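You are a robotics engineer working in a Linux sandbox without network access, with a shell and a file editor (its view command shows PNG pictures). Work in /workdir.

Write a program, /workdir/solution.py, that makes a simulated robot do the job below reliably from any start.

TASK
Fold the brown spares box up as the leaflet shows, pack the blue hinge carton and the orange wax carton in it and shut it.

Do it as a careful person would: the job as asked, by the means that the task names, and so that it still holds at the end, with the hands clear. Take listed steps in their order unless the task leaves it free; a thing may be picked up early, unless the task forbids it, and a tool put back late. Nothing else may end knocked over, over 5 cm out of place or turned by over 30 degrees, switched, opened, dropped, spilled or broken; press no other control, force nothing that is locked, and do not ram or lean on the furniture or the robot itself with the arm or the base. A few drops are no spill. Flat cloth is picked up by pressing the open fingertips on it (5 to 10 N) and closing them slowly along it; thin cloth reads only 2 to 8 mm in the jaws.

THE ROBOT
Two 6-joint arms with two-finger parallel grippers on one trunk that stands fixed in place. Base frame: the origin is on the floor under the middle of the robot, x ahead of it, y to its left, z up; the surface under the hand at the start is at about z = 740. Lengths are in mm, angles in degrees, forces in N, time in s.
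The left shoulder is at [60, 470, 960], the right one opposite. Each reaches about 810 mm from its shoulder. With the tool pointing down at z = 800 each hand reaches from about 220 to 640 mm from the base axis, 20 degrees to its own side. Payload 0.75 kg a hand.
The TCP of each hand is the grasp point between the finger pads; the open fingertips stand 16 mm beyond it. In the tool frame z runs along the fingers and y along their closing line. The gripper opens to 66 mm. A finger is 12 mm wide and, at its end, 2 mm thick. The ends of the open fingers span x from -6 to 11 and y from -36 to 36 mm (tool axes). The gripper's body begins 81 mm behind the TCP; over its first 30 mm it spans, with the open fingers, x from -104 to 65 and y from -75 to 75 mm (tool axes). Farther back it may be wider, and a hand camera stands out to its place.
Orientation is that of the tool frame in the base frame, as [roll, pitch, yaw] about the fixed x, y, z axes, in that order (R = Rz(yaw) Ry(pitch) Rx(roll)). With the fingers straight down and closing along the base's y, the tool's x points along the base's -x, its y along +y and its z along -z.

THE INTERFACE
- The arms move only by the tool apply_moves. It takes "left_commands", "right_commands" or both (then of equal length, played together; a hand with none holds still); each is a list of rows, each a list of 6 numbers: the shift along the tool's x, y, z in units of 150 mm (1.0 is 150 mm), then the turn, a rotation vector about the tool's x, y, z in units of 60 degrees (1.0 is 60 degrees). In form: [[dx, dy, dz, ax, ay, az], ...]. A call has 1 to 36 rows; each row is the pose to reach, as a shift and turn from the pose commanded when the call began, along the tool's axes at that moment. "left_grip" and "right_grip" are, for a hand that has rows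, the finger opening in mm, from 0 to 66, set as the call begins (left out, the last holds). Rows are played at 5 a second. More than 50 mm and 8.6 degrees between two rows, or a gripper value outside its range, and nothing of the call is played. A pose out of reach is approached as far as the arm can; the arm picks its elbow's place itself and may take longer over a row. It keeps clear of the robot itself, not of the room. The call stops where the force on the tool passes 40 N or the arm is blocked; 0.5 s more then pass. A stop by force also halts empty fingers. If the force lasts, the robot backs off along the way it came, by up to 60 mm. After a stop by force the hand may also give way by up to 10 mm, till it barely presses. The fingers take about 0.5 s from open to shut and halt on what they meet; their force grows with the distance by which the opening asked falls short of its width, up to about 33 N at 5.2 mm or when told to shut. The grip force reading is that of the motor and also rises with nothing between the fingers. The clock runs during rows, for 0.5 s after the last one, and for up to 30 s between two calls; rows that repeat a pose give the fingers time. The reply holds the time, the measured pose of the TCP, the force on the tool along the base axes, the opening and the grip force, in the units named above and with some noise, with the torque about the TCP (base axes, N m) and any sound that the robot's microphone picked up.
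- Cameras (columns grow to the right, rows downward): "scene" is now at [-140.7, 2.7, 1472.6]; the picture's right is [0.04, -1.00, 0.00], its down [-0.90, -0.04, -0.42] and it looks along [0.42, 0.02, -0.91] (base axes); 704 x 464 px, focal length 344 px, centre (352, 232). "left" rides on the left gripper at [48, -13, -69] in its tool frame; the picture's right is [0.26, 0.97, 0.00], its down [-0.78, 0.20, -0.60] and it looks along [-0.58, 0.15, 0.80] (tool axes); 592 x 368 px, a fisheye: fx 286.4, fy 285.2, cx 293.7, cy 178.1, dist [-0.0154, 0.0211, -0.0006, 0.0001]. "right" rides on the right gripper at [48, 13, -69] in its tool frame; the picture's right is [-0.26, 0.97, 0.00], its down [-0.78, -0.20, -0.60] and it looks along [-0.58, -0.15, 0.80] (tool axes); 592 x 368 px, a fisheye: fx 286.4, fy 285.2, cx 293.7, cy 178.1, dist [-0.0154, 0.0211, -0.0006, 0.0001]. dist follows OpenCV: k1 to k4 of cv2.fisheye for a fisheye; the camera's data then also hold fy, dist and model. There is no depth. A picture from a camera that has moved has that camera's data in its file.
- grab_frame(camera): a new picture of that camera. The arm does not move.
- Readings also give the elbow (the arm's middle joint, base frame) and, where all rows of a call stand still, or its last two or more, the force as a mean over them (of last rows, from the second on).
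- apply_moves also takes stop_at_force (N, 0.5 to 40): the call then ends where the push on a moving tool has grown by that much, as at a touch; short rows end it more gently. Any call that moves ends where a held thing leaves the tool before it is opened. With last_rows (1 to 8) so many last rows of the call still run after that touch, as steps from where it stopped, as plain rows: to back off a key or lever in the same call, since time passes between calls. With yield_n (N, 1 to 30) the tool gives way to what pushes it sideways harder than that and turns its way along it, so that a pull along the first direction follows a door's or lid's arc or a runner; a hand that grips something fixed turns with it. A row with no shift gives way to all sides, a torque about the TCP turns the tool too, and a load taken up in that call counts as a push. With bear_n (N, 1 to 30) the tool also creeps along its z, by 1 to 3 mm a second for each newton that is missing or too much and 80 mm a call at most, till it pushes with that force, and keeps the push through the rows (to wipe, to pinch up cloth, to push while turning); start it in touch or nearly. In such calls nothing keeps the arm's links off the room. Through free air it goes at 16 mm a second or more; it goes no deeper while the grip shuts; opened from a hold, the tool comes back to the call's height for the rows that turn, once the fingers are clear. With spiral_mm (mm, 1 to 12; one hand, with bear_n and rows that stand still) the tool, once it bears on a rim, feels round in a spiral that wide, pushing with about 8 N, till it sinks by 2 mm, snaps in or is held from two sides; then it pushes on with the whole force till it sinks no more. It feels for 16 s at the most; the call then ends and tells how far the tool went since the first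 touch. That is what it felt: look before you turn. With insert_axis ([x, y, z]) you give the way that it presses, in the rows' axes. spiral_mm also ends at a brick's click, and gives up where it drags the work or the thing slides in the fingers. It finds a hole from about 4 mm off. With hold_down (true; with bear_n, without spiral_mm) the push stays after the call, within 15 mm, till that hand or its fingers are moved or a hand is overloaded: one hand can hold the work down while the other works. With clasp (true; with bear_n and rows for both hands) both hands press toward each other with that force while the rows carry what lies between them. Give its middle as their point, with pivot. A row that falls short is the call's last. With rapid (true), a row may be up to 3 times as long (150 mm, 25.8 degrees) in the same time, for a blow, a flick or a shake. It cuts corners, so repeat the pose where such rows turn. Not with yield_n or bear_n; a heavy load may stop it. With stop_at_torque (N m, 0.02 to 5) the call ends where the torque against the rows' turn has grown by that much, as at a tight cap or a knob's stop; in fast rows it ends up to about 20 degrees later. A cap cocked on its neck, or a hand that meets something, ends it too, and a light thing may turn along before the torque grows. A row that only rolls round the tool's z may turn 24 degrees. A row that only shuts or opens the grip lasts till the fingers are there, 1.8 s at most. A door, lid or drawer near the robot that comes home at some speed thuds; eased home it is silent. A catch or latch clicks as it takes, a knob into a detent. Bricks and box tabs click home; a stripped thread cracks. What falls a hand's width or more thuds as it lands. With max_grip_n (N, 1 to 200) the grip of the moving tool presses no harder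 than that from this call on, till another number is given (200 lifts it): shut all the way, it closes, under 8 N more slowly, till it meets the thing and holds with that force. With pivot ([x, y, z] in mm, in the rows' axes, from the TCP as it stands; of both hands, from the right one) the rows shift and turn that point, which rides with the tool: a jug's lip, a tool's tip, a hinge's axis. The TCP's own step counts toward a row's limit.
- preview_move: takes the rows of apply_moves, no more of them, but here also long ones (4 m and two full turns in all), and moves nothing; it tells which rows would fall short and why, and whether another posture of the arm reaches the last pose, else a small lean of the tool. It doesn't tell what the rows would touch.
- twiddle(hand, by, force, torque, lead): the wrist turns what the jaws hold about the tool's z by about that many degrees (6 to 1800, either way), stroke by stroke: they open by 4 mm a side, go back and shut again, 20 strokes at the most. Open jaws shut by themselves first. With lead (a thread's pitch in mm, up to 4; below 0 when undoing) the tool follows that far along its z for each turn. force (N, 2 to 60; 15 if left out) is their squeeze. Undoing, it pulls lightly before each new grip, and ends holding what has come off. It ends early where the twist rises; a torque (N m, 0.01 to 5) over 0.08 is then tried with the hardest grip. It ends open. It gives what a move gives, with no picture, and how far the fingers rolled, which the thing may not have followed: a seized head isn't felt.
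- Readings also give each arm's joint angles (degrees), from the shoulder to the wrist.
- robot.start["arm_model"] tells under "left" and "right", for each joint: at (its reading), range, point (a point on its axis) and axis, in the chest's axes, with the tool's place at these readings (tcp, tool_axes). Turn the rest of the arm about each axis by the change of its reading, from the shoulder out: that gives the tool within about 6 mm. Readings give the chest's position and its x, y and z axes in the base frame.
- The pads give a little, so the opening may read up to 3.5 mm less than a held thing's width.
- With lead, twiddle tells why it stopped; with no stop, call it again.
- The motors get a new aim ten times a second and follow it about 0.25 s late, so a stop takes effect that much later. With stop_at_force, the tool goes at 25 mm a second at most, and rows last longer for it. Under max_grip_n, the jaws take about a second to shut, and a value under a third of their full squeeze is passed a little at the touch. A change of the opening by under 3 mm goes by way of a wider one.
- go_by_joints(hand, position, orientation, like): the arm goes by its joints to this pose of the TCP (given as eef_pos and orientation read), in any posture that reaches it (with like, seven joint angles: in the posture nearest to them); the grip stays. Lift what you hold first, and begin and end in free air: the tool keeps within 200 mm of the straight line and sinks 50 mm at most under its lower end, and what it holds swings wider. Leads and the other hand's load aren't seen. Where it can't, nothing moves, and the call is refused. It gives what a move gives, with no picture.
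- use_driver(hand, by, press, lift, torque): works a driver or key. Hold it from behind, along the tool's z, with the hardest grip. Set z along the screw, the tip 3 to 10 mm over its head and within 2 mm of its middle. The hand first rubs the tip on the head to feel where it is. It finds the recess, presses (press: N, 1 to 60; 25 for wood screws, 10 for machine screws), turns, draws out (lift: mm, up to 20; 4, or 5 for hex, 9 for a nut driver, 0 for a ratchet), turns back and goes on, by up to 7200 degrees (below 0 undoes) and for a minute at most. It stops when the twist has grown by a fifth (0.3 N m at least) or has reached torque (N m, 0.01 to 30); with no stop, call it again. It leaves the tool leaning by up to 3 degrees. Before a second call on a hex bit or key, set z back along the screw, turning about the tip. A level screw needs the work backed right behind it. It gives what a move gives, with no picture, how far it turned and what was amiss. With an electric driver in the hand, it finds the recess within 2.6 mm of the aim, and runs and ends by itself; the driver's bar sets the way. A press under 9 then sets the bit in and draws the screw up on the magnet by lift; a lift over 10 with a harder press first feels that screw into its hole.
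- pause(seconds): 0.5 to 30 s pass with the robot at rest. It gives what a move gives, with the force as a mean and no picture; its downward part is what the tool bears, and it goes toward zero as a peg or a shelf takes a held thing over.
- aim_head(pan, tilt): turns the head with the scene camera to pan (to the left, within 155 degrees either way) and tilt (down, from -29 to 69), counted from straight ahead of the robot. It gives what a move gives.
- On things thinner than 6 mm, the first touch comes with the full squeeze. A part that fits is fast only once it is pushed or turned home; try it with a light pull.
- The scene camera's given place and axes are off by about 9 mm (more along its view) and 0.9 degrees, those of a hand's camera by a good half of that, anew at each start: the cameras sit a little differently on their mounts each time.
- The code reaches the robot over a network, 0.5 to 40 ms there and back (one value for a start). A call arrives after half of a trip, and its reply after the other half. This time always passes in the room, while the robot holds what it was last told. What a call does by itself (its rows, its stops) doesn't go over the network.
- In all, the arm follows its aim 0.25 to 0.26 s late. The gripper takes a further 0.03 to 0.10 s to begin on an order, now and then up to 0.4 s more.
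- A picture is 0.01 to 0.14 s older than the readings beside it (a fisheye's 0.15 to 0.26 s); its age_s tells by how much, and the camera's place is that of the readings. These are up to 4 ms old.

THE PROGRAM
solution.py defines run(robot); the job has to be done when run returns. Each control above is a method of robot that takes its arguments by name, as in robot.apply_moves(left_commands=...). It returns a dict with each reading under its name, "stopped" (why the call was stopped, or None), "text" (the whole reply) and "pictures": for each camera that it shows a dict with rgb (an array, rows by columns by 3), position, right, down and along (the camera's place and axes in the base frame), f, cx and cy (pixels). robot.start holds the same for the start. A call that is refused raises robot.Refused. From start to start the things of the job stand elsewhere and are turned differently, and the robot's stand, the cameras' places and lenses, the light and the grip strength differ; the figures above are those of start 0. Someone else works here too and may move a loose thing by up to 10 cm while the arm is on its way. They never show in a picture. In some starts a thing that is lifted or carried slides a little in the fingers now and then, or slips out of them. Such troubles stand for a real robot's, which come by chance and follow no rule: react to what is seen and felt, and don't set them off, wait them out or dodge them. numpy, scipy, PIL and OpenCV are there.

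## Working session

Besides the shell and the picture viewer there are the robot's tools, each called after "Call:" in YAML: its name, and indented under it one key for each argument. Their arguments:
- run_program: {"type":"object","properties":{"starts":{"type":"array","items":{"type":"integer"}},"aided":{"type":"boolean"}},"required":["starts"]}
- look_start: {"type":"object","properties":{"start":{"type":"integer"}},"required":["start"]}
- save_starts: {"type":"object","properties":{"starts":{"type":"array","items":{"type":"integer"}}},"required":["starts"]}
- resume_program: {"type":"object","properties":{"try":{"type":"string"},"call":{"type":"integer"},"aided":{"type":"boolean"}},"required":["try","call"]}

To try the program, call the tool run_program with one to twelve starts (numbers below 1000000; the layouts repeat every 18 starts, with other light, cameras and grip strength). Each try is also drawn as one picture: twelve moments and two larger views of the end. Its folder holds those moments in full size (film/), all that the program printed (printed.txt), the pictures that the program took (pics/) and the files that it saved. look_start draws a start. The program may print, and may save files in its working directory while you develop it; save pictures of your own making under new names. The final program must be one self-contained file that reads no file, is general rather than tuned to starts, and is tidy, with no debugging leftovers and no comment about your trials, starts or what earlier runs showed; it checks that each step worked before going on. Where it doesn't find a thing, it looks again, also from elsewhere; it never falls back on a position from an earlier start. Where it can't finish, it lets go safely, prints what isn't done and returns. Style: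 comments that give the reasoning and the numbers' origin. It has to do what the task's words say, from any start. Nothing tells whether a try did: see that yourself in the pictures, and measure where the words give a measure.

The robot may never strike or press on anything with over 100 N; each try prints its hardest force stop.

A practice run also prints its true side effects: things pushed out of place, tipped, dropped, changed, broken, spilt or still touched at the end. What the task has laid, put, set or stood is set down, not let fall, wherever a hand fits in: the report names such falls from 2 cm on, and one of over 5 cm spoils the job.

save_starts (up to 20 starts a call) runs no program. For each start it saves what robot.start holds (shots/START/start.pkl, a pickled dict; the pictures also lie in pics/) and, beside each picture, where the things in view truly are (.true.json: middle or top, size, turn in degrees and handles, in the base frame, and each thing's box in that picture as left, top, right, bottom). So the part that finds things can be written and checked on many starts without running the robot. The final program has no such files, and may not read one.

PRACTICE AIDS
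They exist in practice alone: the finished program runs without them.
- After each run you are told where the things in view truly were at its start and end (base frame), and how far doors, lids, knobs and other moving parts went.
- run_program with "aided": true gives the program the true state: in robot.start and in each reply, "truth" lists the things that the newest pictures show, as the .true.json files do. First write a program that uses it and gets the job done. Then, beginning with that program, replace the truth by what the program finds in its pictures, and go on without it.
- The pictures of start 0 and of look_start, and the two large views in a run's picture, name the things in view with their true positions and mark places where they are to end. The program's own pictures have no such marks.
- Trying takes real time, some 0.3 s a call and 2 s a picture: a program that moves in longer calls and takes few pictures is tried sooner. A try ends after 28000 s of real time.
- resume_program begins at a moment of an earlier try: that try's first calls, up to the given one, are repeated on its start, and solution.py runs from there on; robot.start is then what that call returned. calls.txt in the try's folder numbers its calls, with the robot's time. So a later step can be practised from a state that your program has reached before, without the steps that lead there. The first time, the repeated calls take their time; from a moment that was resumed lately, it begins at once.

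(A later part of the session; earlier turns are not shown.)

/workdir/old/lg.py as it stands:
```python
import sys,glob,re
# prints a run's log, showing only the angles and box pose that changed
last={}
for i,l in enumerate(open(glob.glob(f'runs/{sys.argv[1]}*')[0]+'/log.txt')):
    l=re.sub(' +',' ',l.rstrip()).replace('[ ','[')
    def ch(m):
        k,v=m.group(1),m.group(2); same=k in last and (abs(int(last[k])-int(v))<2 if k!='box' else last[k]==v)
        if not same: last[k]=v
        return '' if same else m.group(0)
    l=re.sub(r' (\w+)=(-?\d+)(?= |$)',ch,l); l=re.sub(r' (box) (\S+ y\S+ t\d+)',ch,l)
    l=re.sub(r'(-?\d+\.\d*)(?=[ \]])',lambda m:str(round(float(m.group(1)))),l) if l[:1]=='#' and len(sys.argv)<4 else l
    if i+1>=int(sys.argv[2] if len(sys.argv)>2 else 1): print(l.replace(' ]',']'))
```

```bash
cd /workdir && sed -n 420,800p src/e_job.py; cat src/z_run.py
```

```text
            start = self.box[ear]
            if start > 68:
                continue
            arm.tip = TIP
            place, axes, _ = at(wall, start, 20)
            self.travel(hand, place + (0, 25 * s * (wall == 'back'), 55), axes, 0)
            self.move(hand, to(place))
            for begin, end in ((start, 80), (80, 146)):
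                self.move(hand, *[at(wall, angle, force=1.3) for angle in arc(begin, end, 10)])
            self.call('pause', seconds=2)
            self.move(hand, *[at(wall, angle) for angle in arc(146, 65, 25)], to(at(wall, 65)[0] + (0, 20 * s, 50)))
        self.stand_by(hand)
        self.look(hand, unsure=dict.fromkeys(ears.values(), 80))
        for ear in ears.values():
            self.require(ear, 62)

    def side_posture(self, hand, dip):
        """Axes for the side walls: the jaws close across the wall, tilted out by 90 - dip."""
        return rot(X, SIDE[hand] * (dip - 90)) @ pointing(0, 83, 180)

    def on_side(self, hand, outer, rolled, force, radius, gap=2):
        """Waypoint behind the inner wall, radius mm from its crease, with the outer wall at one angle and
        the double crease above it rolled by another; the lower crease of the two takes most of that."""
        top, name = np.interp(rolled, [10, 20, 45, 115], [0, 4, 22, 90]), f'{hand} inner'
        folds = {f'{hand} outer': outer, f'{hand} top': top, name: rolled - top}
        return to(on_panel(folds, name, -6, SIDE[hand] * (178.1 + radius), -gap), self.side_posture(hand, 76),
                  panel_poses(folds)[name][1][:, 2] * force)

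    def raise_side(self, hand):
        """Hook the outer finger under a side wall, stand it up and break the lower of its two top creases."""
        arm, s = self.arms[hand], SIDE[hand]
        outer, top, inner = (f'{hand} {part}' for part in ('outer', 'top', 'inner'))
        at, axes, inward = partial(self.on_side, hand), self.side_posture(hand, 76), -s * Y
        self.clamp_front(OTHER[hand], 62, PLACE_FOR_SIDES)
        if sum(self.box.get(name, 0) for name in (outer, top, inner)) < 7:
            self.crank(hand, inner, -8, 178.1, 61.6, pointing(0, 82, 180))
        arm.tip = vec(2, -33 * s, 16)
        self.travel(hand, vec(-6, 254 * s, 40), axes, OPEN)
        self.move(hand, to(vec(-6, 250 * s, 15)), to(vec(-6, 247 * s, 2.5)), to(vec(-6, 233 * s, 2.5), push=inward))
        # The edge rides 10 mm up the finger at first; then the tip works its way down the wall's back.
        self.move(hand, *[to(at(angle, 19, 0, 61.6)[0] + 10 * axes[:, 2], push=3 * inward + 1.5 * UP)
                          for angle in arc(0, 24)], step=12)
        self.move(hand, *[at(angle, 20, 1.5, np.interp(angle, [24, 45, 70], [52, 46, 40])) for angle in arc(24, 70)],
                  at(75, 18, 1, 14), at(89, 22, 2, 14))
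        # Pushed close to the double crease, its lower half gives first, which the tabs need to reach their slots.
        self.move(hand, *[to(at(90, angle, 0, 13 + angle / 22)[0], push=3.5 * inward - 2 * sin(angle) * UP)
                          for angle in arc(22, 110)])
        self.move(hand, at(90, 70, 0, 18), at(70, 60, 0, 18), at(48, 55, 0, 20, 6), to(vec(-6, 160 * s, 115)))
        self.box[top] = 35
        self.look(hand, unsure={outer: 48, inner: 14})
        self.require(outer, 35)

    def lock_side(self, hand):
        """Roll the inner wall over the ears, squeeze the double wall and slide down it till the tabs click."""
        arm, s, opening = self.arms[hand], SIDE[hand], 28
        outer, top, inner = (f'{hand} {part}' for part in ('outer', 'top', 'inner'))
        at, clicks = partial(self.on_side, hand), self.clicks
        self.clamp_front(OTHER[hand], 62, PLACE_FOR_SIDES)
        # The back of the inner finger brings the wall up again and then wipes the inner wall down.
        arm.tip = vec(2, s * (opening / 2 + 1), 16)
        self.travel(hand, vec(-6, 160 * s, 115), self.side_posture(hand, 76), opening)
        self.move(hand, at(48, 55, 0, 18, 6))
        self.move(hand, *[at(angle, rolled, angle / 30, 17) for angle, rolled in ((65, 70), (80, 85), (90, 105))], step=10)
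        arm.tip = vec(2, -s * opening / 2, 16)
        self.move(hand, *[to(vec(-6, 109.5 * s, height), self.side_posture(hand, dip), (0, -3 * s, -3))
                          for height, dip in ((46, 78), (37, 86), (30, 90), (14, 90))], step=6)
        arm.tip = TIP
        for _ in range(3):
            # Rising while the jaws shut eases the tabs over the floor; a light grip then slides them home.
            self.move(hand, to(vec(-6, 105 * s, 24)), grip=0, step=3)
            self.move(hand, grip=0, squeeze=4)
            self.move(hand, to(vec(-6, 105.5 * s, 10), push=-6 * UP), step=3)
            if self.clicks >= clicks + 2:
                break
        self.move(hand, grip=30)
        self.lift(hand, 80)
        self.stand_by(hand)
        self.box.update({top: 84, inner: 96, f'{hand} front ear': 90, f'{hand} back ear': 90})
        self.look(hand, unsure={outer: 90})
        self.require(outer, 78)
        self.box[outer] = 90

    # ------------------------------------------------------------------------- the cartons

    def locate(self, name, views, base=TABLE):
        """The carton's place from the first of these views in which its outline fits, or None."""
        fits = [find_carton(view, name, self.box, base) for view in views]
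        return next((place for good in (0.88, 0.75) for place, fit in fits if fit > good), None)

    def find(self, name):
        """Look for a carton with the scene camera, then with its hand's camera from several places."""
        hand = CARTONS[name][0]
        place = self.locate(name, self.views('scene'))
        for x, y in ((330, 330), (480, 380), (350, 150)):
            if place:
                break
            self.arms[hand].tip = TIP
            pose = vec(x, y * SIDE[hand], TABLE + 250), pointing(0, 85)
            self.travel(hand, *relative(box_frame(self.box), pose), OPEN)
            place = self.locate(name, self.views(hand, 'scene'))
        if not place:
            raise Trouble(f'the {name} is not to be seen')
        return place

    def carton_grasp(self, hand, carton, lean, roll):
        """A pose that grips a carton across its width: at its middle, or as near to that as can be reached."""
        middle, R = self.carton_pose(carton)
        choices = product((0, 12, -12, 24, -24), (0, 14, -14, 28, -28))
        for tilt, along in sorted(choices, key=lambda choice: np.hypot(*choice)):
            place = middle + along * R[:, 0] + 5 * UP
            axes = self.upright(hand, place, R[:, 1], lean + tilt) @ rot(UP, roll)
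            if self.can_reach(hand, place, axes):
                return place, axes
        raise Trouble('the carton cannot be reached')

    def carton_pose(self, carton, height=0):
        """A carton's frame, at the middle of its underside, in the box frame."""
        middle, R = relative(box_frame(self.box), box_frame(carton))
        return middle + height * UP, R

    def pick(self, name, carton, lean=0, roll=0):
        """Grip a carton and raise it just off its ground, so that it cannot fall far."""
        hand = CARTONS[name][0]
        arm = self.arms[hand]
        arm.tip = TIP
        for _ in range(4):
            place, axes = self.carton_grasp(hand, carton, lean, roll)
            self.travel(hand, place + 90 * UP, axes, OPEN)
            aimed_at, carton = carton, self.locate(name, self.views(hand)) or self.find(name)
            if np.linalg.norm(place_of(carton)[:2] - place_of(aimed_at)[:2]) < 20:
                break
        place, axes = self.carton_grasp(hand, carton, lean, roll)
        self.travel(hand, place + 70 * UP, axes)
        self.move(hand, to(place))
        self.move(hand, to(), to(), grip=30, squeeze=20)
        arm.load = name, relative(self.carton_pose(carton), self.where(hand, measured=True))
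        self.lift(hand, LOW)
        self.check_load(hand)

    def check_load(self, hand):
        arm = self.arms[hand]
        name = arm.load[0]
        if abs(arm.opening - CARTONS[name][1][1]) > 5:
            arm.load = None
            raise Trouble(f'the {name} is not in the jaws')

    def carry(self, hand, place, axes):
        """Take a held carton to a pose along a straight line, with the wrist turning the way it can."""
        arm, start = self.arms[hand], self.where(hand)[0]
        middle = arm.true_pose((arm.aimed + arm.readings_for(self.in_base(hand, place, axes))) / 2)
        self.move(hand, to((start + place) / 2, relative(box_frame(self.box), middle)[1]), to(place, axes))
        self.check_load(hand)

    def set_down(self, hand, place):
        """Lower a held carton, and open the jaws only if it has got down."""
        arm = self.arms[hand]
        self.move(hand, to(place + 8 * UP), to(place))
        if self.where(hand, measured=True)[0][2] > place[2] + 15:
            raise Trouble(f'something is in the way of the {arm.load[0]}')
        arm.load = None
        self.move(hand, grip=min(OPEN, arm.opening + 8))
        self.move(hand, to(place + 30 * UP), to(place + (-25, 0, 100)))

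    def put_aside(self, hand):
        """Take the held carton to its parking place, at its present height."""
        arm = self.arms[hand]
        poses = [compose(self.carton_pose({**PARKING[hand], 'yaw': yaw}), arm.load[1]) for yaw in (90, -90)]
        place, axes = min(poses, key=lambda pose: abs(arm.readings_for(self.in_base(hand, *pose))[5]))
        self.carry(hand, vec(*place[:2], self.where(hand)[0][2]), axes)
        self.set_down(hand, place)

    def park(self, name, carton):
        """Move a carton to where it is out of the blank's way and lies right for packing."""
        hand = CARTONS[name][0]
        offset = place_of(carton) - place_of(PARKING[hand])
        if np.linalg.norm(offset[:2]) < 20 and abs(sin(offset[2])) < sin(20):
            return carton
        self.pick(name, carton)
        self.put_aside(hand)
        return PARKING[hand]

    def park_cartons(self):
        """Park each carton as soon as the blank has left its place free."""
        for name, (hand, *_) in CARTONS.items():
            middle, R = self.carton_pose(PARKING[hand])
            ends = middle + np.outer((-30, 0, 30), R[:, 0])
            if name not in self.parked and max(depth_in(panel, ends).max() for panel in NAMES) < -35:
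                self.stand_by(hand)
                self.park(name, self.find(name))
                self.stand_by(hand)
                self.parked.add(name)

    def packed(self, name):
        """Whether the carton lies flat on the box's floor, for only then do two cameras agree on its
        place, and leaves room for flap and wings and for the fingers that bring the other carton."""
        hand, size = CARTONS[name][:2]
        s = SIDE[hand]
        self.travel(hand, vec(-45, 150 * s, 190), pointing(-60 * s, 70, 90 * s), OPEN)
        places = [self.locate(name, [view], TABLE + CARD) for view in self.views(hand, 'scene')]
        self.stand_by(hand)
        if not all(places):
            return False
        (middle, R), (other_middle, _) = map(self.carton_pose, places)
        reach = np.abs(R) @ size / 2
        return (np.linalg.norm(middle - other_middle) < 12 and -57 < middle[0] - reach[0] < 30
                and abs(middle[1]) + reach[1] < 90 and (hand == 'right' or middle[1] - reach[1] > -2))

    def pack(self, name):
        """Lay a carton lengthwise from front to back in its hand's half of the box."""
        hand = CARTONS[name][0]
        arm, s = self.arms[hand], SIDE[hand]

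        def target():
            poses = [compose((vec(2, 34 * s, CARD), rot(UP, yaw)), arm.load[1]) for yaw in (0, 180)]
            return max(poses, key=lambda pose: pose[1][0, 0])

        if self.arms[OTHER[hand]].holding:
            self.stand_by(OTHER[hand])
        carton = self.find(name)
        inside = depth_in('floor', self.carton_pose(carton)[0]) > 0
        if inside and self.packed(name):
            return
        # The hand leans toward the robot with its bracket on that side, to stay clear of the open lid.
        self.pick(name, carton if inside else self.park(name, carton), 15, 180)
        ways = []
        if not inside:
            self.look()
            self.carry(hand, vec(-30, 185 * s, self.where(hand)[0][2]), target()[1])
            self.look()
            seen = self.locate(name, self.views(hand), TABLE + LOW)        # it may have slid in the jaws
            if seen and np.linalg.norm(self.carton_pose(seen, LOW)[0] - self.where(hand)[0]) < 45:
                arm.load = name, relative(self.carton_pose(seen, LOW), self.where(hand))
            ways = [to(self.where(hand)[0] + 75 * UP), to(vec(-20, 34 * s, 94), target()[1]), to(target()[0] + 70 * UP)]
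        place, axes = target()
        self.move(hand, *ways, to(place + LOW * UP, axes))
        self.check_load(hand)
        self.set_down(hand, place)
        if not self.packed(name):
            raise Trouble(f'the {name} does not lie well in the box')

    # ------------------------------------------------------------------------- the lid

    def fold_flap(self):
        """Clamp the tuck flap from the side and roll it forward; of 115 degrees about half stay."""
        hand, arm = 'right', self.arms['right']
        self.clamp_front('left', 30, PLACE_FOR_LID)
        self.look(hand, unsure={name: self.box.get(name, 0) for name in ('lid', 'flap')})
        start = self.box['flap']

        def at(angle, v=80):
            return to(on_panel({**self.box, 'flap': angle}, 'flap', 286, -v),
                      rot(Y, 90 - self.box['back'] - self.box['lid'] - angle) @ pointing(90, 0, 180))

        arm.tip = TIP
        self.travel(hand, *at(start, 170)[:2], 50)
        self.move(hand, at(start))
        self.move(hand, grip=0, squeeze=15)
        self.move(hand, *map(at, arc(start, 115)))
        self.move(hand, *map(at, arc(115, 62)))
        self.move(hand, to(), to(), to(), at(62, 170), grip=30)
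        self.stand_by(hand)
        self.look(hand, unsure={'lid': self.box['lid'], 'flap': 58, 'right wing': self.box['right wing']})
        self.require('flap', 45)

    def fold_wing(self, hand):
        """Push a wing round with the back of a finger, then pinch it nearly flat against the lid,
        so that it stays at about 87 degrees and goes in by itself."""
        arm, s, name, opening = self.arms[hand], SIDE[hand], f'{hand} wing', 56
        if not self.arms[OTHER[hand]].holding:
            self.clamp_front(OTHER[hand], 30, PLACE_FOR_LID)
            self.look(hand, unsure={'lid': self.box['lid'], name: self.box.get(name, 0)})

        def at(angle, gap=2, radius=42):
            # The push also tips back wall and lid forward, until it points along their creases.
            folds = {'back': np.interp(angle, [0, 15, 40, 90], [self.box['back'], 93, 93, 89]), name: angle,
                     'lid': np.interp(angle, [0, 15, 40, 90], [0, 8, 8, 0]) + self.box['lid']}
            return to(on_panel(folds, name, 182, s * (97.6 + radius), -gap),
                      pointing(-s * np.interp(angle, [0, 90], [100, 90]), 20),
                      panel_poses(folds)[name][1][:, 2] * np.interp(angle, [0, 15, 40, 90], [0, 5, 5, 3.5]))

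        arm.tip = vec(2, -s * (opening / 2 + 1), 16)
        self.travel(hand, *at(0, 25, 90)[:2], opening)
        self.move(hand, at(0, 15))
        for begin in (0, 45, 90):
            self.move(hand, *map(at, arc(begin, begin + 45)))
        arm.tip, place = TIP, on_panel({**self.box, 'back': 89}, 'lid', 190, 67 * s, 5)
        self.move(hand, *[to(place)] * 5, grip=12)
        self.move(hand, to(place), to(place - 15 * X), grip=OPEN)
        self.move(hand, to(place + (-15, 120 * s, 25)))
        self.stand_by(hand)
        self.look(hand, unsure={'back': 89, 'lid': self.box['lid'], name: 87})
        self.require(name, 80)

    def shut_lid(self):
        """Bend the flap well under, carry the lid down with the flap pinched to it, and press it shut."""
        hand, arm, v, tucked = 'right', self.arms['right'], -15, 112

        def at(lid, flap, across=0, along=0, gap=1.5, back=90):
            return to(on_panel({'back': back, 'lid': lid, 'flap': flap}, 'flap', 291, v, -gap),
                      rot(Y, min(33 - lid, 5)) @ pointing(90, np.interp(lid, [0, 28], [62, 78])),
                      vec(-cos(lid), 0, -sin(lid)) * across + vec(sin(lid), 0, -cos(lid)) * along)

        def on_lid(angle):
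            return on_panel({'back': 90, 'lid': angle}, 'lid', 227, v, -CARD / 2)

        self.stand_by(hand)
        self.look(hand, unsure={name: self.box[name] for name in ('lid', 'flap')})
        arm.tip = vec(4, 22, 16)
        place, axes, _ = at(self.box['lid'], self.box['flap'], gap=12, back=self.box['back'])
        self.travel(hand, place + (0, -90, 30), axes, 44)
        self.move(hand, to(place))
        self.move(hand, at(14, self.box['flap'] + 10, 1.5, 2), at(22, 90, 1.5, 6), at(28, tucked, 1.5, 8), step=12)
        arm.tip = vec(4, 18.5, 16)
        self.move(hand, *[at(28, tucked, 1.5, 8)] * 2, grip=35)
        self.move(hand, at(28, tucked, 1.5))
        for begin, end in ((28, 60), (60, 75)):
            self.move(hand, *[at(lid, tucked, 2) for lid in arc(begin, end, 6)])
        # The flap's end is inside the front wall now; the finger on the lid does the rest.
        arm.tip = vec(4, -18.5, 16)
        self.move(hand, to(on_lid(77), pointing(90, 78), -2 * UP))
        self.move(hand, grip=60)
        self.move(hand, to(on_lid(91), rot(Y, 8) @ pointing(90, 78), -6 * UP), step=8)
        self.call('pause', seconds=20)              # the lid's crease relaxes meanwhile
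        self.move(hand, to(on_lid(91) + 10 * UP))
        self.lift(hand, 50)
        self.stand_by(hand)
        self.box['flap'] = 88
        self.look(*SIDE, unsure={'lid': 90, 'left wing': 90, 'right wing': 90})
        self.require('lid', 85)

    # ------------------------------------------------------------------------- the whole

    def steps(self):
        """The leaflet's order. Each step comes with the folds that it may leave at any angle if it fails."""
        steps = [('find the blank', self.survey, []),
                 ('move the cartons aside', self.park_cartons, []),
                 ('bring the blank within reach', self.fetch_blank, ['left back ear']),
                 ('start the back wall', partial(self.start_wall, 'back'), ['back', 'right back ear']),
                 ('move the cartons aside', self.park_cartons, []),
                 ('start the front wall', partial(self.start_wall, 'front'), ['front', 'right front ear']),
                 ('fold up the front wall', self.fold_front, ['front']),
                 ('fold up the back wall', self.fold_back, ['back'])]
        for hand in ('left', 'right'):
            steps += [(f'fold in the {hand} ears', partial(self.fold_ears, hand), [f'{hand} {wall} ear' for wall in WALL])]
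        for hand in ('right', 'left'):
            folds = [f'{hand} outer', f'{hand} inner']
            steps += [(f'raise the {hand} wall', partial(self.raise_side, hand), folds),
                      (f'lock the {hand} wall', partial(self.lock_side, hand), folds)]
        steps += [(f'pack the {name}', partial(self.pack, name), []) for name in CARTONS]
        steps += [('fold the tuck flap', self.fold_flap, ['flap'])]
        steps += [(f'fold the {hand} wing', partial(self.fold_wing, hand), [f'{hand} wing']) for hand in ('right', 'left')]
        return steps + [('shut the lid', self.shut_lid, ['lid', 'flap'])]

    def attempt(self, what, step, folds):
        """Do one step. After trouble the hands back off, and the step starts again from what is seen then."""
        for again in range(4):
            try:
                if again and step != self.survey:
                    self.look(*SIDE, unsure={name: self.box.get(name, 0) for name in folds})
                step()
                return True
            except (Trouble, self.robot.Refused) as trouble:
                print(f'Trying to {what}: {trouble}')
                self.back_off()
        self.stand_by('left')
        return False

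def run(robot):
    job = Job(robot)
    steps = job.steps()
    for i, step in enumerate(steps):
        if not job.attempt(*step):
            print('Not done:', '; '.join(what for what, *_ in steps[i:]))
            return
    print('The box is folded up, packed and shut.')
```

```bash
cd /workdir && cat harness.py mk.py; cat lg.py; cat dv.py; cat replay.py
```

```text
# ---- development harness (not part of the final program)
import pickle, sys, builtins, traceback, time
np.set_printoptions(precision=1, suppress=True, linewidth=200)
_f=open('log.txt','w')
def log(*a): builtins.print(*a,file=_f,flush=True)
def print(*a): builtins.print(*a); log('PRINT',*a)
TN={'front wall':'front','back wall':'back','tuck flap':'flap','lid':'lid'}
for _s in SIDE: TN.update({f'{_s} front ear':f'{_s} front ear',f'{_s} back ear':f'{_s} back ear',f'{_s} outer wall':f'{_s} outer',f'{_s} wall top':f'{_s} top',f'{_s} inner wall':f'{_s} inner',f'{_s} lid wing':f'{_s} wing'})
def ab(k): return k if ' ' not in k else ''.join(w[0] for w in k.split())
def truebox(T):
    b={}; A=[];B=[]; N=[]
    for t in T or []:
        if t['name']=='brown spares box': b.update(x=t['centre'][0],y=t['centre'][1],yaw=t['yaw']+90,tilt=t['tilt']); A.append((0,0)); B.append(t['centre'][:2]); N.append(t['n']); nb=t['n']
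        elif 'now' in t and t['name'].startswith('brown'):
            n=TN[t['name'][17:]]; b[n]=t['now']; a={'front':(-66.5,0),'back':(66.5,0),'left outer':(0,108.3),'right outer':(0,-108.3)}.get(n)
            if a: A.append(a); B.append(t['pivot'][:2]); N.append(t['n'])
    if 'x' in b:
        k=np.array(N)==max(N); A=np.array(A)[k];B=np.array(B)[k]; a=(A-A.mean(0))@[1,1j]; c=(B-B.mean(0))@[1,1j]; y=np.degrees(np.angle((c*a.conj()).sum()))
        if len(A)>1: b['yaw']=float(np.clip(y,b['yaw']-.5,b['yaw']+.5)) if nb==max(N) else y
        b['x'],b['y']=B.mean(0)-rot(UP,b['yaw'])[:2,:2]@A.mean(0)
    return b
class Spy:
    def __init__(s,r): s.r=r; s.n=0; s.start=r.start; s.Refused=r.Refused; s.last=r.start; s.T={}
    def __getattr__(s,k):
        def f(**a):
            o=getattr(s.r,k)(**a); s.n+=1
            if 'left_ft_force' in o: s.last=o
            s.T.update({t['name']:{**t,'n':s.n} for t in o.get('truth',[])})
            if o.get('stopped'): log('STOP',s.n,o['stopped'][:90])
            for key in o:
                if key=='heard' or 'reach' in key: log('NOTE',s.n,key,o[key])
            return o
        return f
def I(v): return '['+' '.join(str(int(round(x))) for x in v)+']'
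class Dev(Job):
    shown={}; looks=[]; taken=[]
    def play(s,paths,*a,**k):
        if a: return Job.play(s,paths,*a,**k)
        try: Job.play(s,paths,**k)
        finally:
            f=sys._getframe(1)
            tr=f.f_code.co_name=='travel'
            while f.f_code.co_name in ('move','lift','travel'): f=f.f_back
            b=truebox(s.robot.T.values()); ch={k:v for k,v in b.items() if abs(v-s.shown.get(k,0))>=(1.5 if k!='yaw' else .7)}; s.shown.update(ch)
            log(f"#{s.robot.n}{'~' if tr else ' '}{f.f_code.co_name}:{f.f_lineno-f.f_code.co_firstlineno}",*[f"{h[0].upper()}{I(s.where(h,True)[0])} e{s.where(h,True)[0]-s.where(h)[0]} F{I(rot(UP,-s.box['yaw'])@s.robot.last[h+'_ft_force'])} w{s.arms[h].opening:.1f}" for h in paths],'|',*[f'{ab(k)}={v:.0f}' for k,v in ch.items()])
    def byj(s,*a): log('BYJ',s.robot.n,a[0],sys._getframe(1).f_code.co_name); return Job.by_joints(s,*a)
    def view(s,c):
        v=Job.view(s,c); s.taken.append(dict(n=s.robot.n,cam=c,picture=v.picture,pose=v.pose,middles=v.middles,radii=v.radii,q=s.arms[c].q if c in SIDE else None,truth=list(s.robot.T.values()),box=dict(s.box))); return v
    def look(s,*h,**k):
        i=len(s.taken); before=dict(s.box)
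        try: return Job.look(s,*h,**k)
        finally:
            b=truebox(s.robot.T.values()); s.looks.append(dict(n=s.robot.n,views=(i,len(s.taken)),before=before,unsure=k.get('unsure') or {},after=dict(s.box),truth=b))
            log(f'LOOK{len(s.looks)-1} #{s.robot.n}',place_of(s.box),'err',place_of(s.box)-place_of(b) if 'x' in b else '',*[f"{ab(n)}={s.box.get(n,0):.0f}/{b.get(n,999):.0f}" for n in NAMES[1:] if n in (k.get('unsure') or {}) or abs(s.box.get(n,0)-b.get(n,s.box.get(n,0)))>5])
    def locate(s,name,views,*a):
        o=Job.locate(s,name,views,*a); t=s.robot.T.get(name); log('CARTON',name[:4],len(s.taken)-1,o and place_of(o),t and (t['centre'],t['yaw'],t['tilt']),['%.2f'%find_carton(v,name,s.box,*a)[1] for v in views]); return o
    def calibrate(s,*a):
        Job.calibrate(s,*a); b=truebox(s.robot.T.values()); log('CAL',place_of(s.box),place_of(b) if 'x' in b else '',s.scene_error)
        for h in SIDE: log('   ',s.arms[h].errors)
def run(robot):
    r=Spy(robot)
    if STATE:
        Dev.by_joints=lambda *a:0; P=dict(position=[0,0,0],right=[1,0,0],down=[0,1,0],along=[0,0,1]); r.start={'t':0,**r.start,'pictures':dict(left=P,right=P)}; r.last=r.start
        for h in SIDE:
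            for k,v in (('_eef_pos',[300,0,900]),('_orientation',[180,0,180]),('_grip_width',0),('_joint angles',[0]*7)): r.start.setdefault(h+k,v)
    job=Dev(r); Dev.by_joints=Dev.byj; steps=job.steps(); saved={}; first=0
    if STATE:
        first,r.n,A,J=pickle.loads(STATE); vars(job).update(J)
        for h in A: vars(job.arms[h]).update(A[h])
    try:
        for i,(what,step,folds) in enumerate(steps):
            if i<first: continue
            saved[i]=pickle.dumps((i,r.n,{h:vars(a) for h,a in job.arms.items()},{k:v for k,v in vars(job).items() if k not in ('robot','arms')}))
            log(f'STEP {i} {what} after call {r.n} t={r.last["t"]:.0f}')
            if i>=LAST: break
            if not job.attempt(what,step,folds): print('gave up',what); break
        else: print('DONE')
    except Exception: builtins.print(traceback.format_exc()[-400:])
    pickle.dump(saved,open('saved.pkl','wb'))
    for t in job.taken: t['picture']={**t['picture'],'rgb':cv2.imencode('.png',t['picture']['rgb'])[1]}
    pickle.dump((job.taken,job.looks),open('pics.pkl','wb'))
# usage: mk.py [final | LAST [run step]]
import sys,glob,pickle,re
src=''.join(open(f).read() for f in sorted(glob.glob('/workdir/src/[a-y]_*.py')))
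if sys.argv[1:2]==['final']: src+=open('/workdir/src/z_run.py').read()
else:
    st=None
    if len(sys.argv)>3:
        st=pickle.load(open(glob.glob(f'/workdir/runs/{sys.argv[2]}*')[0]+'/saved.pkl','rb'))[int(sys.argv[3])]; print('resume at call',pickle.loads(st)[1])
    src+=f'STATE={st!r}\nLAST={sys.argv[1] if len(sys.argv)>1 else 99}\n'+open('/workdir/harness.py').read()
    import os
    if os.environ.get('TRIES'): src=src.replace('for again in range(4)','for again in range(%s)'%os.environ['TRIES'])
open('/workdir/solution.py','w').write(src); compile(src,'s','exec')
import sys,glob,re
# lg.py RUN [steps a:b] [v]   brief: steps, looks, notes; v: all moves but travel; vv: all
a,b=map(int,sys.argv[2].split(':')) if len(sys.argv)>2 and ':' in sys.argv[2] else (0,99); v=sys.argv[-1].count('v'); st=0
for l in open(sorted(glob.glob(f'runs/{sys.argv[1]}*'))[0]+'/log.txt'):
    l=re.sub(' +',' ',l.rstrip(' |\n')).replace('[ ','[').replace(' ]',']')
    if l.startswith('STEP'): st=int(l.split()[1])
    if not a<=st<b: continue
    if l[0]=='#':
        if v==0 or (v==1 and '~' in l and '|' not in l): continue
        l=re.sub(r'(-?\d+\.\d*)(?=[ \]].*F\[)',lambda m:str(round(float(m.group(1)))),l)
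        if v==1: l=re.sub(r' F\[.*?\]','',l); l=re.sub(r'^#\d+ ?','',l)
    print(l)
# dev: loads the sources into this namespace
import glob,pickle,json,time,sys,os
for _f in sorted(glob.glob('/workdir/src/[a-y]_*.py')): exec(compile(open(_f).read(),_f,'exec'))
np.set_printoptions(precision=1,suppress=True,linewidth=200)
def jq(r,h): return np.delete(np.array(r[h+'_joint angles'],float),2)
TN={'front wall':'front','back wall':'back','tuck flap':'flap','lid':'lid'}
for _s in SIDE: TN.update({f'{_s} front ear':f'{_s} front ear',f'{_s} back ear':f'{_s} back ear',f'{_s} outer wall':f'{_s} outer',f'{_s} wall top':f'{_s} top',f'{_s} inner wall':f'{_s} inner',f'{_s} lid wing':f'{_s} wing'})
def truebox(T):
    b={}
    for t in T:
        if t['name']=='brown spares box': b.update(x=t['centre'][0],y=t['centre'][1],yaw=t['yaw']+90)
        elif 'now' in t and t['name'].startswith('brown'): b[TN[t['name'][17:]]]=t['now']
    return b
def draw(view,box,pose=None,z=3,crop=True):
    sh=Shape(box); m,l,k,s=view.expected(sh,pose); px,n=view.lines(sh,m,l,s,pose)
    im=cv2.resize(view.picture['rgb'][:,:,::-1],None,fx=z*view.scale,fy=z*view.scale,interpolation=cv2.INTER_CUBIC); im=(255*(im/255)**.75).astype('uint8')
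    M=view.match(sh,3,pose); ok=set(M[0][np.abs(view.misfit(sh,M,pose))<1])
    for i,p,nn,kk in zip(m,px,n,k):
        c=((p+.5)*z-.5); cv2.circle(im,tuple((c*16).astype(int).tolist()),20,[(255,255,0),(0,255,0),(255,255,255)][kk] if i in ok else (0,0,255),-1,cv2.LINE_AA,4)
    if not view.fisheye and crop:
        c=np.clip(((px.min(0)+px.max(0))/2).astype(int),(148,92),view.size-(148,92)).astype(int); im=im[(c[1]-92)*z:(c[1]+92)*z,(c[0]-148)*z:(c[0]+148)*z]
    elif view.fisheye: im=im[::-1,::-1]
    return np.ascontiguousarray(im)
def mont(ims,cols=2,f='/workdir/v/a.png'):
    ims=list(ims)
    while len(ims)%cols: ims.append(0*ims[0])
    cv2.imwrite(f,np.vstack([np.hstack(ims[i:i+cols]) for i in range(0,len(ims),cols)]))
def loadrun(run):
    taken,looks=pickle.load(open(glob.glob(f'/workdir/runs/{run}*')[0]+'/pics.pkl','rb'))
    def mkview(i):
        t=taken[i]; v=View({**t['picture'],'rgb':cv2.imdecode(t['picture']['rgb'],1)},t['pose'],np.zeros((0,4))); v.middles,v.radii=t['middles'],t['radii']; return v
    return taken,looks,mkview
def ab(k): return k if ' ' not in k else ''.join(w[0] for w in k.split())
# replay.py RUN [look numbers to draw]
exec(open('/workdir/dv.py').read())
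taken,looks,mkview=loadrun(sys.argv[1]); show=list(map(int,sys.argv[2:])); ims=[]
for i,L in enumerate(looks):
    if show and i not in show: continue
    a,b=L['views']; b=min([b]+[j for j in range(a+1,b) if taken[j]['cam']=='scene']); views=[mkview(j) for j in range(a,b)]; T=L['truth']
    exp={**L['before'],**({k:round(T[k]/3)*3 for k in L['before'] if k in NAMES and k in T} if not os.environ.get('RAW') else {}),**L['unsure']}
    t=time.time(); box,share=track(views,exp,list(L['unsure']),24,6)
    print(i,'%.1fs %.2f'%(time.time()-t,share),place_of(box)-place_of(T) if 'x' in T else place_of(box),*[f"{ab(n)}={box.get(n,0):.0f}/{T.get(n,999):.0f}" for n in NAMES[1:] if n in L['unsure'] or abs(box.get(n,0)-T.get(n,box.get(n,0)))>3])
    if show: ims+=[cv2.resize(draw(v,box),(592,368),interpolation=cv2.INTER_AREA) for v in views]
if ims: mont(ims)
```

```bash
cd /workdir && cat t2.py; echo ------; cat t3.py; echo -----; cat rp.py; cat mock.py; ls runs | tail -20; ls -la /tmp/*.pkl
```

```text
exec(open('dv.py').read())
def feats(v,box,pose):
    sh=Shape(box); marks,local,kind,sense=v.expected(sh,pose); px,n=v.lines(sh,marks,local,sense,pose)
    off=np.arange(-4,4.1,.5); pr=px[:,None]+off[:,None]*n[:,None]; d=direction_numbers(n); M=v.maps.reshape(-1,*v.rgb.shape[:2])
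    P=[map_coordinates(M,[(kind*DIRECTIONS+(d+k)%DIRECTIONS)[:,None]+0*off,pr[...,1],pr[...,0]],order=1) for k in (0,-2,2)]
    return MARK_PANEL[marks],MARK_SORT[marks],kind,np.array(P,np.float16)
out=[]
for run in sys.argv[2:]:
    taken,looks,mk=loadrun(run)
    for li,L in enumerate(looks):
        T=L['truth']
        if not L['unsure'] or len(L['unsure'])>6: continue
        a,b=L['views']; b=min([b]+[j for j in range(a+1,b) if taken[j]['cam']=='scene']); views=[mk(j) for j in range(a,b)]
        box={**L['after'],**{k:T[k] for k in NAMES if k in T}}
        def build(x): return placed(box,place_of(box)+x[:3]),[v.pose for v in views]
        box=build(adjust(views,build,vec(3,3,3),(3,2)))[0]
        for name in L['unsure']:
            if name not in T: continue
            A=np.arange(-54 if 'ear' in name else -12,125,3.); A=A+(T[name]-A[np.abs(A-T[name]).argmin()])*(name in('back','lid'))
            out.append((run,li,name,T[name],A,[[feats(v,{**box,name:t},v.pose) for v in views] for t in A]))
pickle.dump(out,open(sys.argv[1],'wb'))
------
exec(open('dv.py').read())
D=pickle.load(open('/tmp/f1.pkl','rb'))+pickle.load(open('/tmp/f2.pkl','rb')); off=np.arange(-4,4.1,.5)
def sup(P,kind,sig,ori,unit_,side):
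    P=P.astype(np.float32); c=P[0]; 
    peak=c[:,4:-4]-side*np.maximum(c[:,:-8],c[:,8:])*1.0
    peak=np.minimum(peak,(c-ori*np.maximum(P[1],P[2]))[:,4:-4])
    return (np.clip(peak/unit_,0,1)*np.exp(-(off[4:-4]/sig)**2/2)).max(1)
def ev(sig,ori,unit_,side,cost,show=False):
    M=[]
    for run,li,name,t,A,F in D:
        k=NAMES.index(name); S=np.array([sum(((sup(P,kind,sig,ori,unit_,side)-cost)*~((pan==k)&(srt==CREASE))).sum() for pan,srt,kind,P in f) for f in F])
        m=S[abs(A-t)<=7].max()-S[abs(A-t)>15].max(); M.append(m)
        if show and (m<1.5 or abs(A[S.argmax()]-t)>7): print(run[-1],li,ab(name),round(t),round(A[S.argmax()]),round(m,1),end=' | ')
    M=np.array(M); print((sig,ori,unit_,side,cost),len(M),(M<0).sum(),np.percentile(M,[5,15,50]))
for a in [(1.2,0,1,0,.4),(1.2,0,.5,1,.25),(1.2,1,.5,1,.2),(1.2,1,.25,1,.25),(1.2,1,.25,1,.15),(2,1,.25,1,.25),(1.2,.7,.5,.7,.3),(1.2,1,.12,1,.35),(2,1,.4,1,.2)]: ev(*a)
ev(1.2,1,.25,1,.25,True)
-----
def rp(f,*pairs):
    f='/workdir/src/'+f if not f.startswith('/') else f
    s=open(f).read()
    for a,b in zip(pairs[::2],pairs[1::2]):
        assert s.count(a)==1,(s.count(a),a)
        s=s.replace(a,b)
    open(f,'w').write(s)
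"""Kinematic stand-in: checks reach, joint limits and clearances of the whole plan for a layout."""
exec(open('/workdir/dv.py').read())
from scipy.spatial import cKDTree
import functools
_m=open('/workdir/model.py').read(); exec(_m[_m.index('def _boxpts'):_m.index('def pdist')].replace('def hand(','@functools.lru_cache(None)\ndef handpts('))
def pdist(P,sh,i):
    Q=(P-sh.shifts[i])@sh.turns[i]; return np.hypot(np.maximum(-depth_in(NAMES[i],Q),0),Q[:,2]-1.5)-1.5
def here():
    f=sys._getframe(1); o=[]
    while f:
        if f.f_code.co_filename.endswith('e_job.py') or f.f_code.co_name=='travel': o.append(f'{f.f_code.co_name}:{f.f_lineno-f.f_code.co_firstlineno}')
        f=f.f_back
    return o
class Mock:
    class Refused(Exception): pass
    def __init__(s,n):
        s.start=pickle.load(open(f'/workdir/shots/{n}/start.pkl','rb')); s.T={}
        for c in ('scene','left','right'): s.T.update({t['name']:t for t in json.load(open(f'/workdir/shots/{n}/pics/000_{c}.true.json'))['things']})
        s.st=dict(s.start); s.n=s.pics=0; s.q={h:jq(s.st,h) for h in SIDE}; s.c={h:tool_pose(h,s.q[h]) for h in SIDE}; s.held={}
        s.cart={k:dict(x=s.T[k]['centre'][0],y=s.T[k]['centre'][1],yaw=s.T[k]['yaw']) for k in CARTONS}
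    def check(s,h,W):
        if not hasattr(s,'job'): return
        job=s.job; sh=Shape(job.box); w=s.st[h+'_grip_width']; p,R=s.c[h]; q=s.q[h]; free=W is not None and s.free
        def note(k,d): W[k]=min(W.get(k,99),round(float(d)))
        if q[1]>70 or q[2]>178 or q[2]<12 or q[4]>126 or q[4]<-105 or abs(q[3])>175 or abs(q[5])>175: W['limit']=q.round()
        pts={n:P@R.T+p for n,P in handpts(round(w),h).items()}
        for n,P in pts.items():
            d=np.hypot(np.maximum(P[:,0]-176,0),np.maximum(abs(P[:,2]-812)-23,0)).min()
            if d<8: note(n+'-chest',d)
            if n[0]!='f' and P[:,2].min()<748: note(n+'-table',P[:,2].min()-740)
            if P[:,0].max()>610 : note(n+'-far',610-P[:,0].max()); W['at']=P[P[:,0].argmax()].round()
            for k,c in s.cart.items():
                if k in s.held: continue
                Q=(P-box_frame(c)[0])@box_frame(c)[1]-(0,0,9); d=np.linalg.norm(np.maximum(abs(Q)-CARTONS[k][1]/2,0),axis=1).min()
                if d<(4 if any(w in s.at for w in ('pick','park','pack','set_down')) else 20): note(n+'-'+k[:4],d)
            if free:
                for i in range(len(NAMES)):
                    d=pdist(P,sh,i).min()
                    if d<8: note(n+'-'+NAMES[i],d)
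        for k in s.held:
            c=compose(s.c[CARTONS[k][0]],s.held[k]); z=CARTONS[k][1]/2; P=_boxpts((-z[0],z[0]),(-z[1],z[1]),(0,2*z[2]))@c[1].T+c[0]
            for i in range(1,len(NAMES)):
                d=pdist(P,sh,i).min()
                if d<6: note(k[:4]+'-'+NAMES[i],d)
        o=OTHER[h]; B=np.vstack(list(handpts(round(s.st[o+'_grip_width']),o).values()))[::3]@s.c[o][1].T+s.c[o][0]
        d=cKDTree(B).query(np.vstack(list(pts.values()))[::3],distance_upper_bound=30)[0].min()
        if d<25: note('HANDS',d)
    def finish(s,h,W):
        if W: print(' ',s.n,h[0],s.at,*[f'{k} {v}' for k,v in W.items()])
        p,R=s.c[h]; s.st[h+'_eef_pos']=list(p); s.st[h+'_orientation']=list(Rotation.from_matrix(R).as_euler('xyz',degrees=True)); s.st[h+'_joint angles']=list(np.insert(s.q[h],2,0))
    def apply_moves(s,**k):
        s.n+=1; s.st=dict(s.st); json.dumps(k); s.at=' '.join(here()[:3]); s.free=any(w in s.at for w in ('travel','pack','carry'))
        for h in SIDE:
            rows=k.get(h+'_commands'); W={}
            if rows is None: continue
            if h+'_grip' in k:
                g=k[h+'_grip']; m=k.get('max_grip_n'); name=[n for n in CARTONS if CARTONS[n][0]==h][0]
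                if name in s.held: c=compose(s.c[h],s.held.pop(name)); s.cart[name]=dict(x=c[0][0],y=c[0][1],yaw=np.degrees(np.arctan2(c[1][1,0],c[1][0,0])))
                if (g,m)==(30,20): g=CARTONS[name][1][1]; s.held[name]=relative(s.c[h],box_frame(s.cart[name]))
                s.st[h+'_grip_width']=60 if m==12 else 55.7 if (g,m)==(44,200) else max(g,1.9)
            p0,R0=s.c[h]
            for r in rows:
                c=p0+R0@np.array(r[:3])*150,R0@turn(60*np.array(r[3:])); assert steps_needed(s.c[h],c,50,8.6)==1
                q=joints_for(h,c,s.q[h])
                if np.abs(q-s.q[h]).max()>25: W['jump']=q.round()
                s.c[h]=c; s.q[h]=q; s.check(h,W)
            s.finish(h,W)
        s.st['t']+=0.5+0.2*len(k.get('left_commands') or k['right_commands']); return s.st
    def go_by_joints(s,hand,position,orientation,like):
        s.n+=1; s.at='BYJ '+' '.join(here()[:3]); s.free=True; W={}
        for q in np.linspace(s.q[hand],joints_for(hand,(np.array(position),Rotation.from_euler('xyz',orientation,degrees=True).as_matrix()),np.delete(like,2)),15):
            s.q[hand]=q; s.c[hand]=tool_pose(hand,q); s.check(hand,W)
        s.finish(hand,W); s.st['t']+=2; return s.st
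    def aim_head(s,pan,tilt): s.n+=1; return s.st
    def pause(s,seconds): s.n+=1; s.st['t']+=seconds; return s.st
class Fake(Job):
    def view(s,c): s.robot.pics+=1
    def look(s,*h,unsure=None,**k): s.box={**s.box,**(unsure or {})}; s.views('scene',*h); s.clicks+=1; return 0
    def find_blank(s): t=s.robot.T['brown spares box']; s.box=dict(x=t['centre'][0],y=t['centre'][1],yaw=t['yaw']+90); s.views('scene')
    def calibrate(s,shots,scene):
        if len(shots)<2*len(CALIBRATION_VIEWS): print('  shots',[h[0] for h,_,_ in shots])
        if os.environ.get('Q'): print(*[f'{h} {q.round()}' for h,_,q in shots],sep='\n')
    def locate(s,name,*a):
        m=s.robot
        if name not in m.held: return m.cart[name]
        c=compose(m.c[CARTONS[name][0]],m.held[name]); return dict(x=c[0][0],y=c[0][1],yaw=np.degrees(np.arctan2(c[1][1,0],c[1][0,0])))
    def call(s,*a,**k): s.clicks+=1; return Job.call(s,*a,**k)
if __name__=='__main__':
    last=int(sys.argv[1])
    for n in map(int,sys.argv[2:]):
        m=Mock(n); job=m.job=Fake(m); job.box=dict(x=300,y=0,yaw=0)
        for what,step,_ in job.steps()[:last]:
            try: step()
            except Trouble as e: print('  TROUBLE',what,e)
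        print('layout',n,m.n,'calls',m.pics,'pics',round(m.st['t']),'s')
041_start3
042_start3
043_start3
044_start3
045_start3
046_start3
047_start3
048_start3
049_start3
050_start3
052_start0
053_start0
054_start0
055_start0
056_start0
057_start0
058_start0
059_start0
060_start1
060_start2
-rw-r--r-- 1 agent agent     21746 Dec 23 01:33 /tmp/008_start21.pkl
-rw-r--r-- 1 agent agent     21746 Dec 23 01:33 /tmp/008_start3.pkl
-rw-r--r-- 1 agent agent 190485974 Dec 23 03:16 /tmp/f1.pkl
-rw-r--r-- 1 agent agent 122163648 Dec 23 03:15 /tmp/f2.pkl
```

```bash
cd /workdir && python3 lg.py 060_start2
```

```text
STEP 0 find the blank after call 2 t=2
BYJ 20 left travel
CAL [299.1 -113.4 17.4] [300.6 -115.9 17.5] [-4.4 -2.9 -1. -0.9 0.3 0.2]
 [-0.5 -0.4 0.2 0.5 1.7 0.3 0.1 1.4 -0.2 -0. 3.2 -8.7 0.1 -0.4 -0.3]
 [-0.3 -0.4 0.1 2.1 0.6 2.1 0.2 -1.5 -0.5 1. -2.2 3.3 -0.3 -0. 0.1]
STEP 1 move the cartons aside after call 61 t=103
CARTON blue 18 [234.9 288.2 12.7] ([240.0, 282.0, 749.0], -167.0, 0) ['0.98']
CARTON blue 19 [235.5 284.4 13.2] ([240.0, 282.0, 749.0], -167.0, 0) ['0.99']
STEP 2 bring the blank within reach after call 76 t=136
STEP 3 start the back wall after call 76 t=136
LOOK0 #80 [299. -113.2 17.5] err [-1.7 2.8 0.]
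LOOK1 #88 [300.4 -114.9 17.7] err [-1.8 2. 0.4] rbe=13/10
LOOK2 #99 [313.6 22.8 20.3] err [-2.8 3. 0.6] back=22/21 rbe=12/12
STEP 4 move the cartons aside after call 99 t=172
CARTON oran 26 [245.5 -415.6 42.7] ([247.0, -415.0, 749.0], 42.0, 0) ['0.97']
CARTON oran 27 [245.6 -413.8 42.5] ([247.0, -415.0, 749.0], 42.0, 0) ['0.98']
STEP 5 start the front wall after call 114 t=195
LOOK3 #119 [313.7 22.4 20.3] err [-2.9 2.8 0.5]
LOOK4 #127 [314.4 22.4 20.2] err [-3. 2.6 0.5] rfe=8/8
LOOK5 #138 [348.7 20.4 14.5] err [-4.5 3.2 0.4] front=25/23 rfe=13/12
STEP 6 fold up the front wall after call 138 t=229
LOOK6 #153 [365.9 25.1 19.6] err [-2.8 4.1 0.2] front=88/89 lfe=-20/-18 rfe=-19/-18
STEP 7 fold up the back wall after call 153 t=268
LOOK7 #178 [364.6 32.7 19.6] err [-2.4 4.7 0.3] back=95/95 lid=-1/-1 lbe=-41/-45 rbe=-45/-45 rw=-0/-2
STEP 8 fold in the left ears after call 178 t=339
LOOK8 #183 [363.7 31.9 19.4] err [-3.4 3.9 0.]
LOOK9 #190 [425.4 -2. 0.3] err [-3. 3. 0.1] lfe=-17/-18 lbe=-42/-45
LOOK10 #206 [428.5 -3.4 -0.9] err [-2.3 3.2 0.3] lfe=76/83 lbe=79/81
STEP 9 fold in the right ears after call 206 t=392
LOOK11 #213 [429. -1. -0.4] err [-3.2 4.1 0.2] lfe=76/83
LOOK12 #219 [428.5 -1.1 -0.1] err [-2.7 3.7 0.4] lfe=76/83 rfe=-17/-18 rbe=-43/-45
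LOOK13 #235 [429.2 -0.9 -0.] err [-2. 3.7 0.5] lfe=76/83 rfe=74/81 rbe=78/80
STEP 10 raise the right wall after call 235 t=450
LOOK14 #239 [428.3 -0.5 -0.2] err [-2.9 4.1 0.3] lfe=76/83 rfe=74/81
LOOK15 #252 [429.1 0.6 0.6] err [-3.3 4. 0.3] lfe=76/83 rfe=74/87 ro=46/46 ri=13/13
STEP 11 lock the right wall after call 252 t=478
NOTE 259 heard click, click
LOOK16 #265 [429.8 1.7 0.3] err [-2.9 4. -0.1] lfe=76/83 ro=87/90
STEP 12 raise the left wall after call 265 t=497
LOOK17 #272 [429.5 0.3 0.9] err [-3.9 3. 0.5] lfe=76/83
LOOK18 #279 [428.3 0.9 0.6] err [-4.5 3.5 0.1] lfe=76/83
LOOK19 #292 [430.4 -1.3 -0.1] err [-3.8 3.1 0.4] lfe=76/86 lo=47/46 li=12/12
STEP 13 lock the left wall after call 292 t=545
NOTE 299 heard click, click
LOOK20 #305 [432.4 -2.9 -0.1] err [-2.8 2.7 0.4] lo=89/90
STEP 14 pack the blue hinge carton after call 305 t=565
CARTON blue 64 [324.6 443.7 90.] ([329.0, 437.0, 749.0], 90.0, 0) ['0.95']
CARTON blue 65 [324. 439.9 91.1] ([329.0, 437.0, 749.0], 90.0, 0) ['0.99']
LOOK21 #319 [431.1 -1.9 -0.2] err [-4.3 4.1 0.5]
LOOK22 #323 [431. -2.2 -0.2] err [-4.4 3.7 0.6]
CARTON blue 68 [414. 185.3 0.] ([407.0, 179.0, 751.0], 180.0, 2) ['0.94']
CARTON blue 70 [423.6 27.4 0.2] ([427.0, 26.0, 752.0], -180.0, 0) ['0.87']
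CARTON blue 70 [430.4 31.3 -0.4] ([427.0, 26.0, 752.0], -180.0, 0) ['0.87']
PRINT Trying to pack the blue hinge carton: the blue hinge carton does not lie well in the box
BYJ 335 left back_off
BYJ 339 right back_off
LOOK23 #347 [433.4 -4.3 -0.3] err [-3.5 3.4 0.2]
CARTON blue 74 [432.3 31.6 -1.3] ([427.0, 26.0, 752.0], -180.0, 0) ['0.90']
CARTON blue 76 [423.6 27.1 -0.1] ([427.0, 26.0, 752.0], -180.0, 0) ['0.87']
CARTON blue 76 [428.8 30.2 0.4] ([427.0, 26.0, 752.0], -180.0, 0) ['0.89']
CARTON blue 77 [423.7 29.2 0.] ([427.0, 26.0, 752.0], -180.0, 0) ['0.96']
CARTON blue 79 [437.9 27.2 0.1] ([441.0, 28.0, 752.0], 180.0, 0) ['0.87']
CARTON blue 79 [437.2 31.9 0.6] ([441.0, 28.0, 752.0], 180.0, 0) ['0.99']
STEP 15 pack the orange wax carton after call 370 t=667
CARTON oran 80 [291.6 -289.4 89.8] ([295.0, -290.0, 749.0], 90.0, 0) ['0.94']
CARTON oran 81 [292.2 -288. 90.3] ([295.0, -290.0, 749.0], 90.0, 0) ['0.96']
LOOK24 #381 [433.8 -4.5 -0.2] err [-3.4 3.9 0.3]
LOOK25 #385 [433.5 -4.2 -0.3] err [-3.5 4.2 0.2] front=85/90
CARTON oran 84 [404.3 -188.4 179.9] ([405.0, -190.0, 763.0], -1.0, 2) ['0.99']
CARTON oran 86 [435.1 -40. -2.2] ([438.0, -44.0, 752.0], -1.0, 0) ['0.98']
CARTON oran 86 [440. -44.9 7.1] ([438.0, -44.0, 752.0], -1.0, 0) ['0.81']
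STEP 16 fold the tuck flap after call 396 t=712
LOOK26 #401 [434.1 -4.7 -0.1] err [-2.7 3.9 0.4]
LOOK27 #408 [365.5 3.6 0.2] err [-2.9 4.2 -0.1] lid=0/-0 flap=1/-0
LOOK28 #419 [364.5 4.6 0.2] err [-3.3 4.4 0.2] lid=3/1 flap=50/56 rw=-6/-6
STEP 17 fold the right wing after call 419 t=757
LOOK29 #431 [365.7 5.2 0.6] err [-2.9 3.8 -0.1] back=90/90 lid=0/-1 flap=50/56 rw=90/88
STEP 18 fold the left wing after call 431 t=780
LOOK30 #438 [363.7 5.1 0.2] err [-5.7 4.9 -0.6] flap=50/56
LOOK31 #444 [363.5 3.8 0.5] err [-4. 3.8 0.3] lid=1/-1 flap=50/56 lw=2/-0
LOOK32 #456 [363.7 3.8 0.9] err [-3.9 3.8 0.7] back=86/87 lid=2/0 flap=50/56 lw=85/86
STEP 19 shut the lid after call 456 t=828
LOOK33 #462 [363.9 4.4 0.4] err [-3.7 4.3 0.2] lid=4/0 flap=49/55
STOP 466 stopped in row 2 (right hand): the held thing left the tool; the commanded pose is now the
BYJ 466 left go_on
BYJ 467 right go_on
STOP 472 stopped in row 3 (right hand): the held thing left the tool; the commanded pose is now the
BYJ 472 left go_on
STOP 473 stopped (right hand): the held thing left the tool; the commanded pose is now the measured
BYJ 473 right go_on
STOP 478 stopped in row 3 (right hand): the force on the tool passed its limit at 40 N (the reading
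BYJ 478 left go_on
BYJ 479 right go_on
STOP 480 stopped (right hand): the force on the tool passed its limit at 40 N (the readings are fro
BYJ 485 right travel
LOOK34 #490 [339.2 -66.7 8.4] err [-3.2 3.7 0.2] lid=13/13 flap=88/69 lw=86/86 rw=83/88
PRINT Trying to shut the lid: the lid fold stands at only 13 degrees
BYJ 491 left back_off
BYJ 495 right back_off
LOOK35 #503 [339.9 -66.2 8.3] err [-2.5 4.2 0.1] lid=12/13 flap=64/69
LOOK36 #507 [339.2 -66. 8.3] err [-3.2 4.4 0.1] lid=12/13 flap=64/69
LOOK37 #525 [337.4 -64. 7.8] err [-1.9 3.4 0.2] lid=88/91 lw=77/89 rw=91/89
PRINT DONE
```

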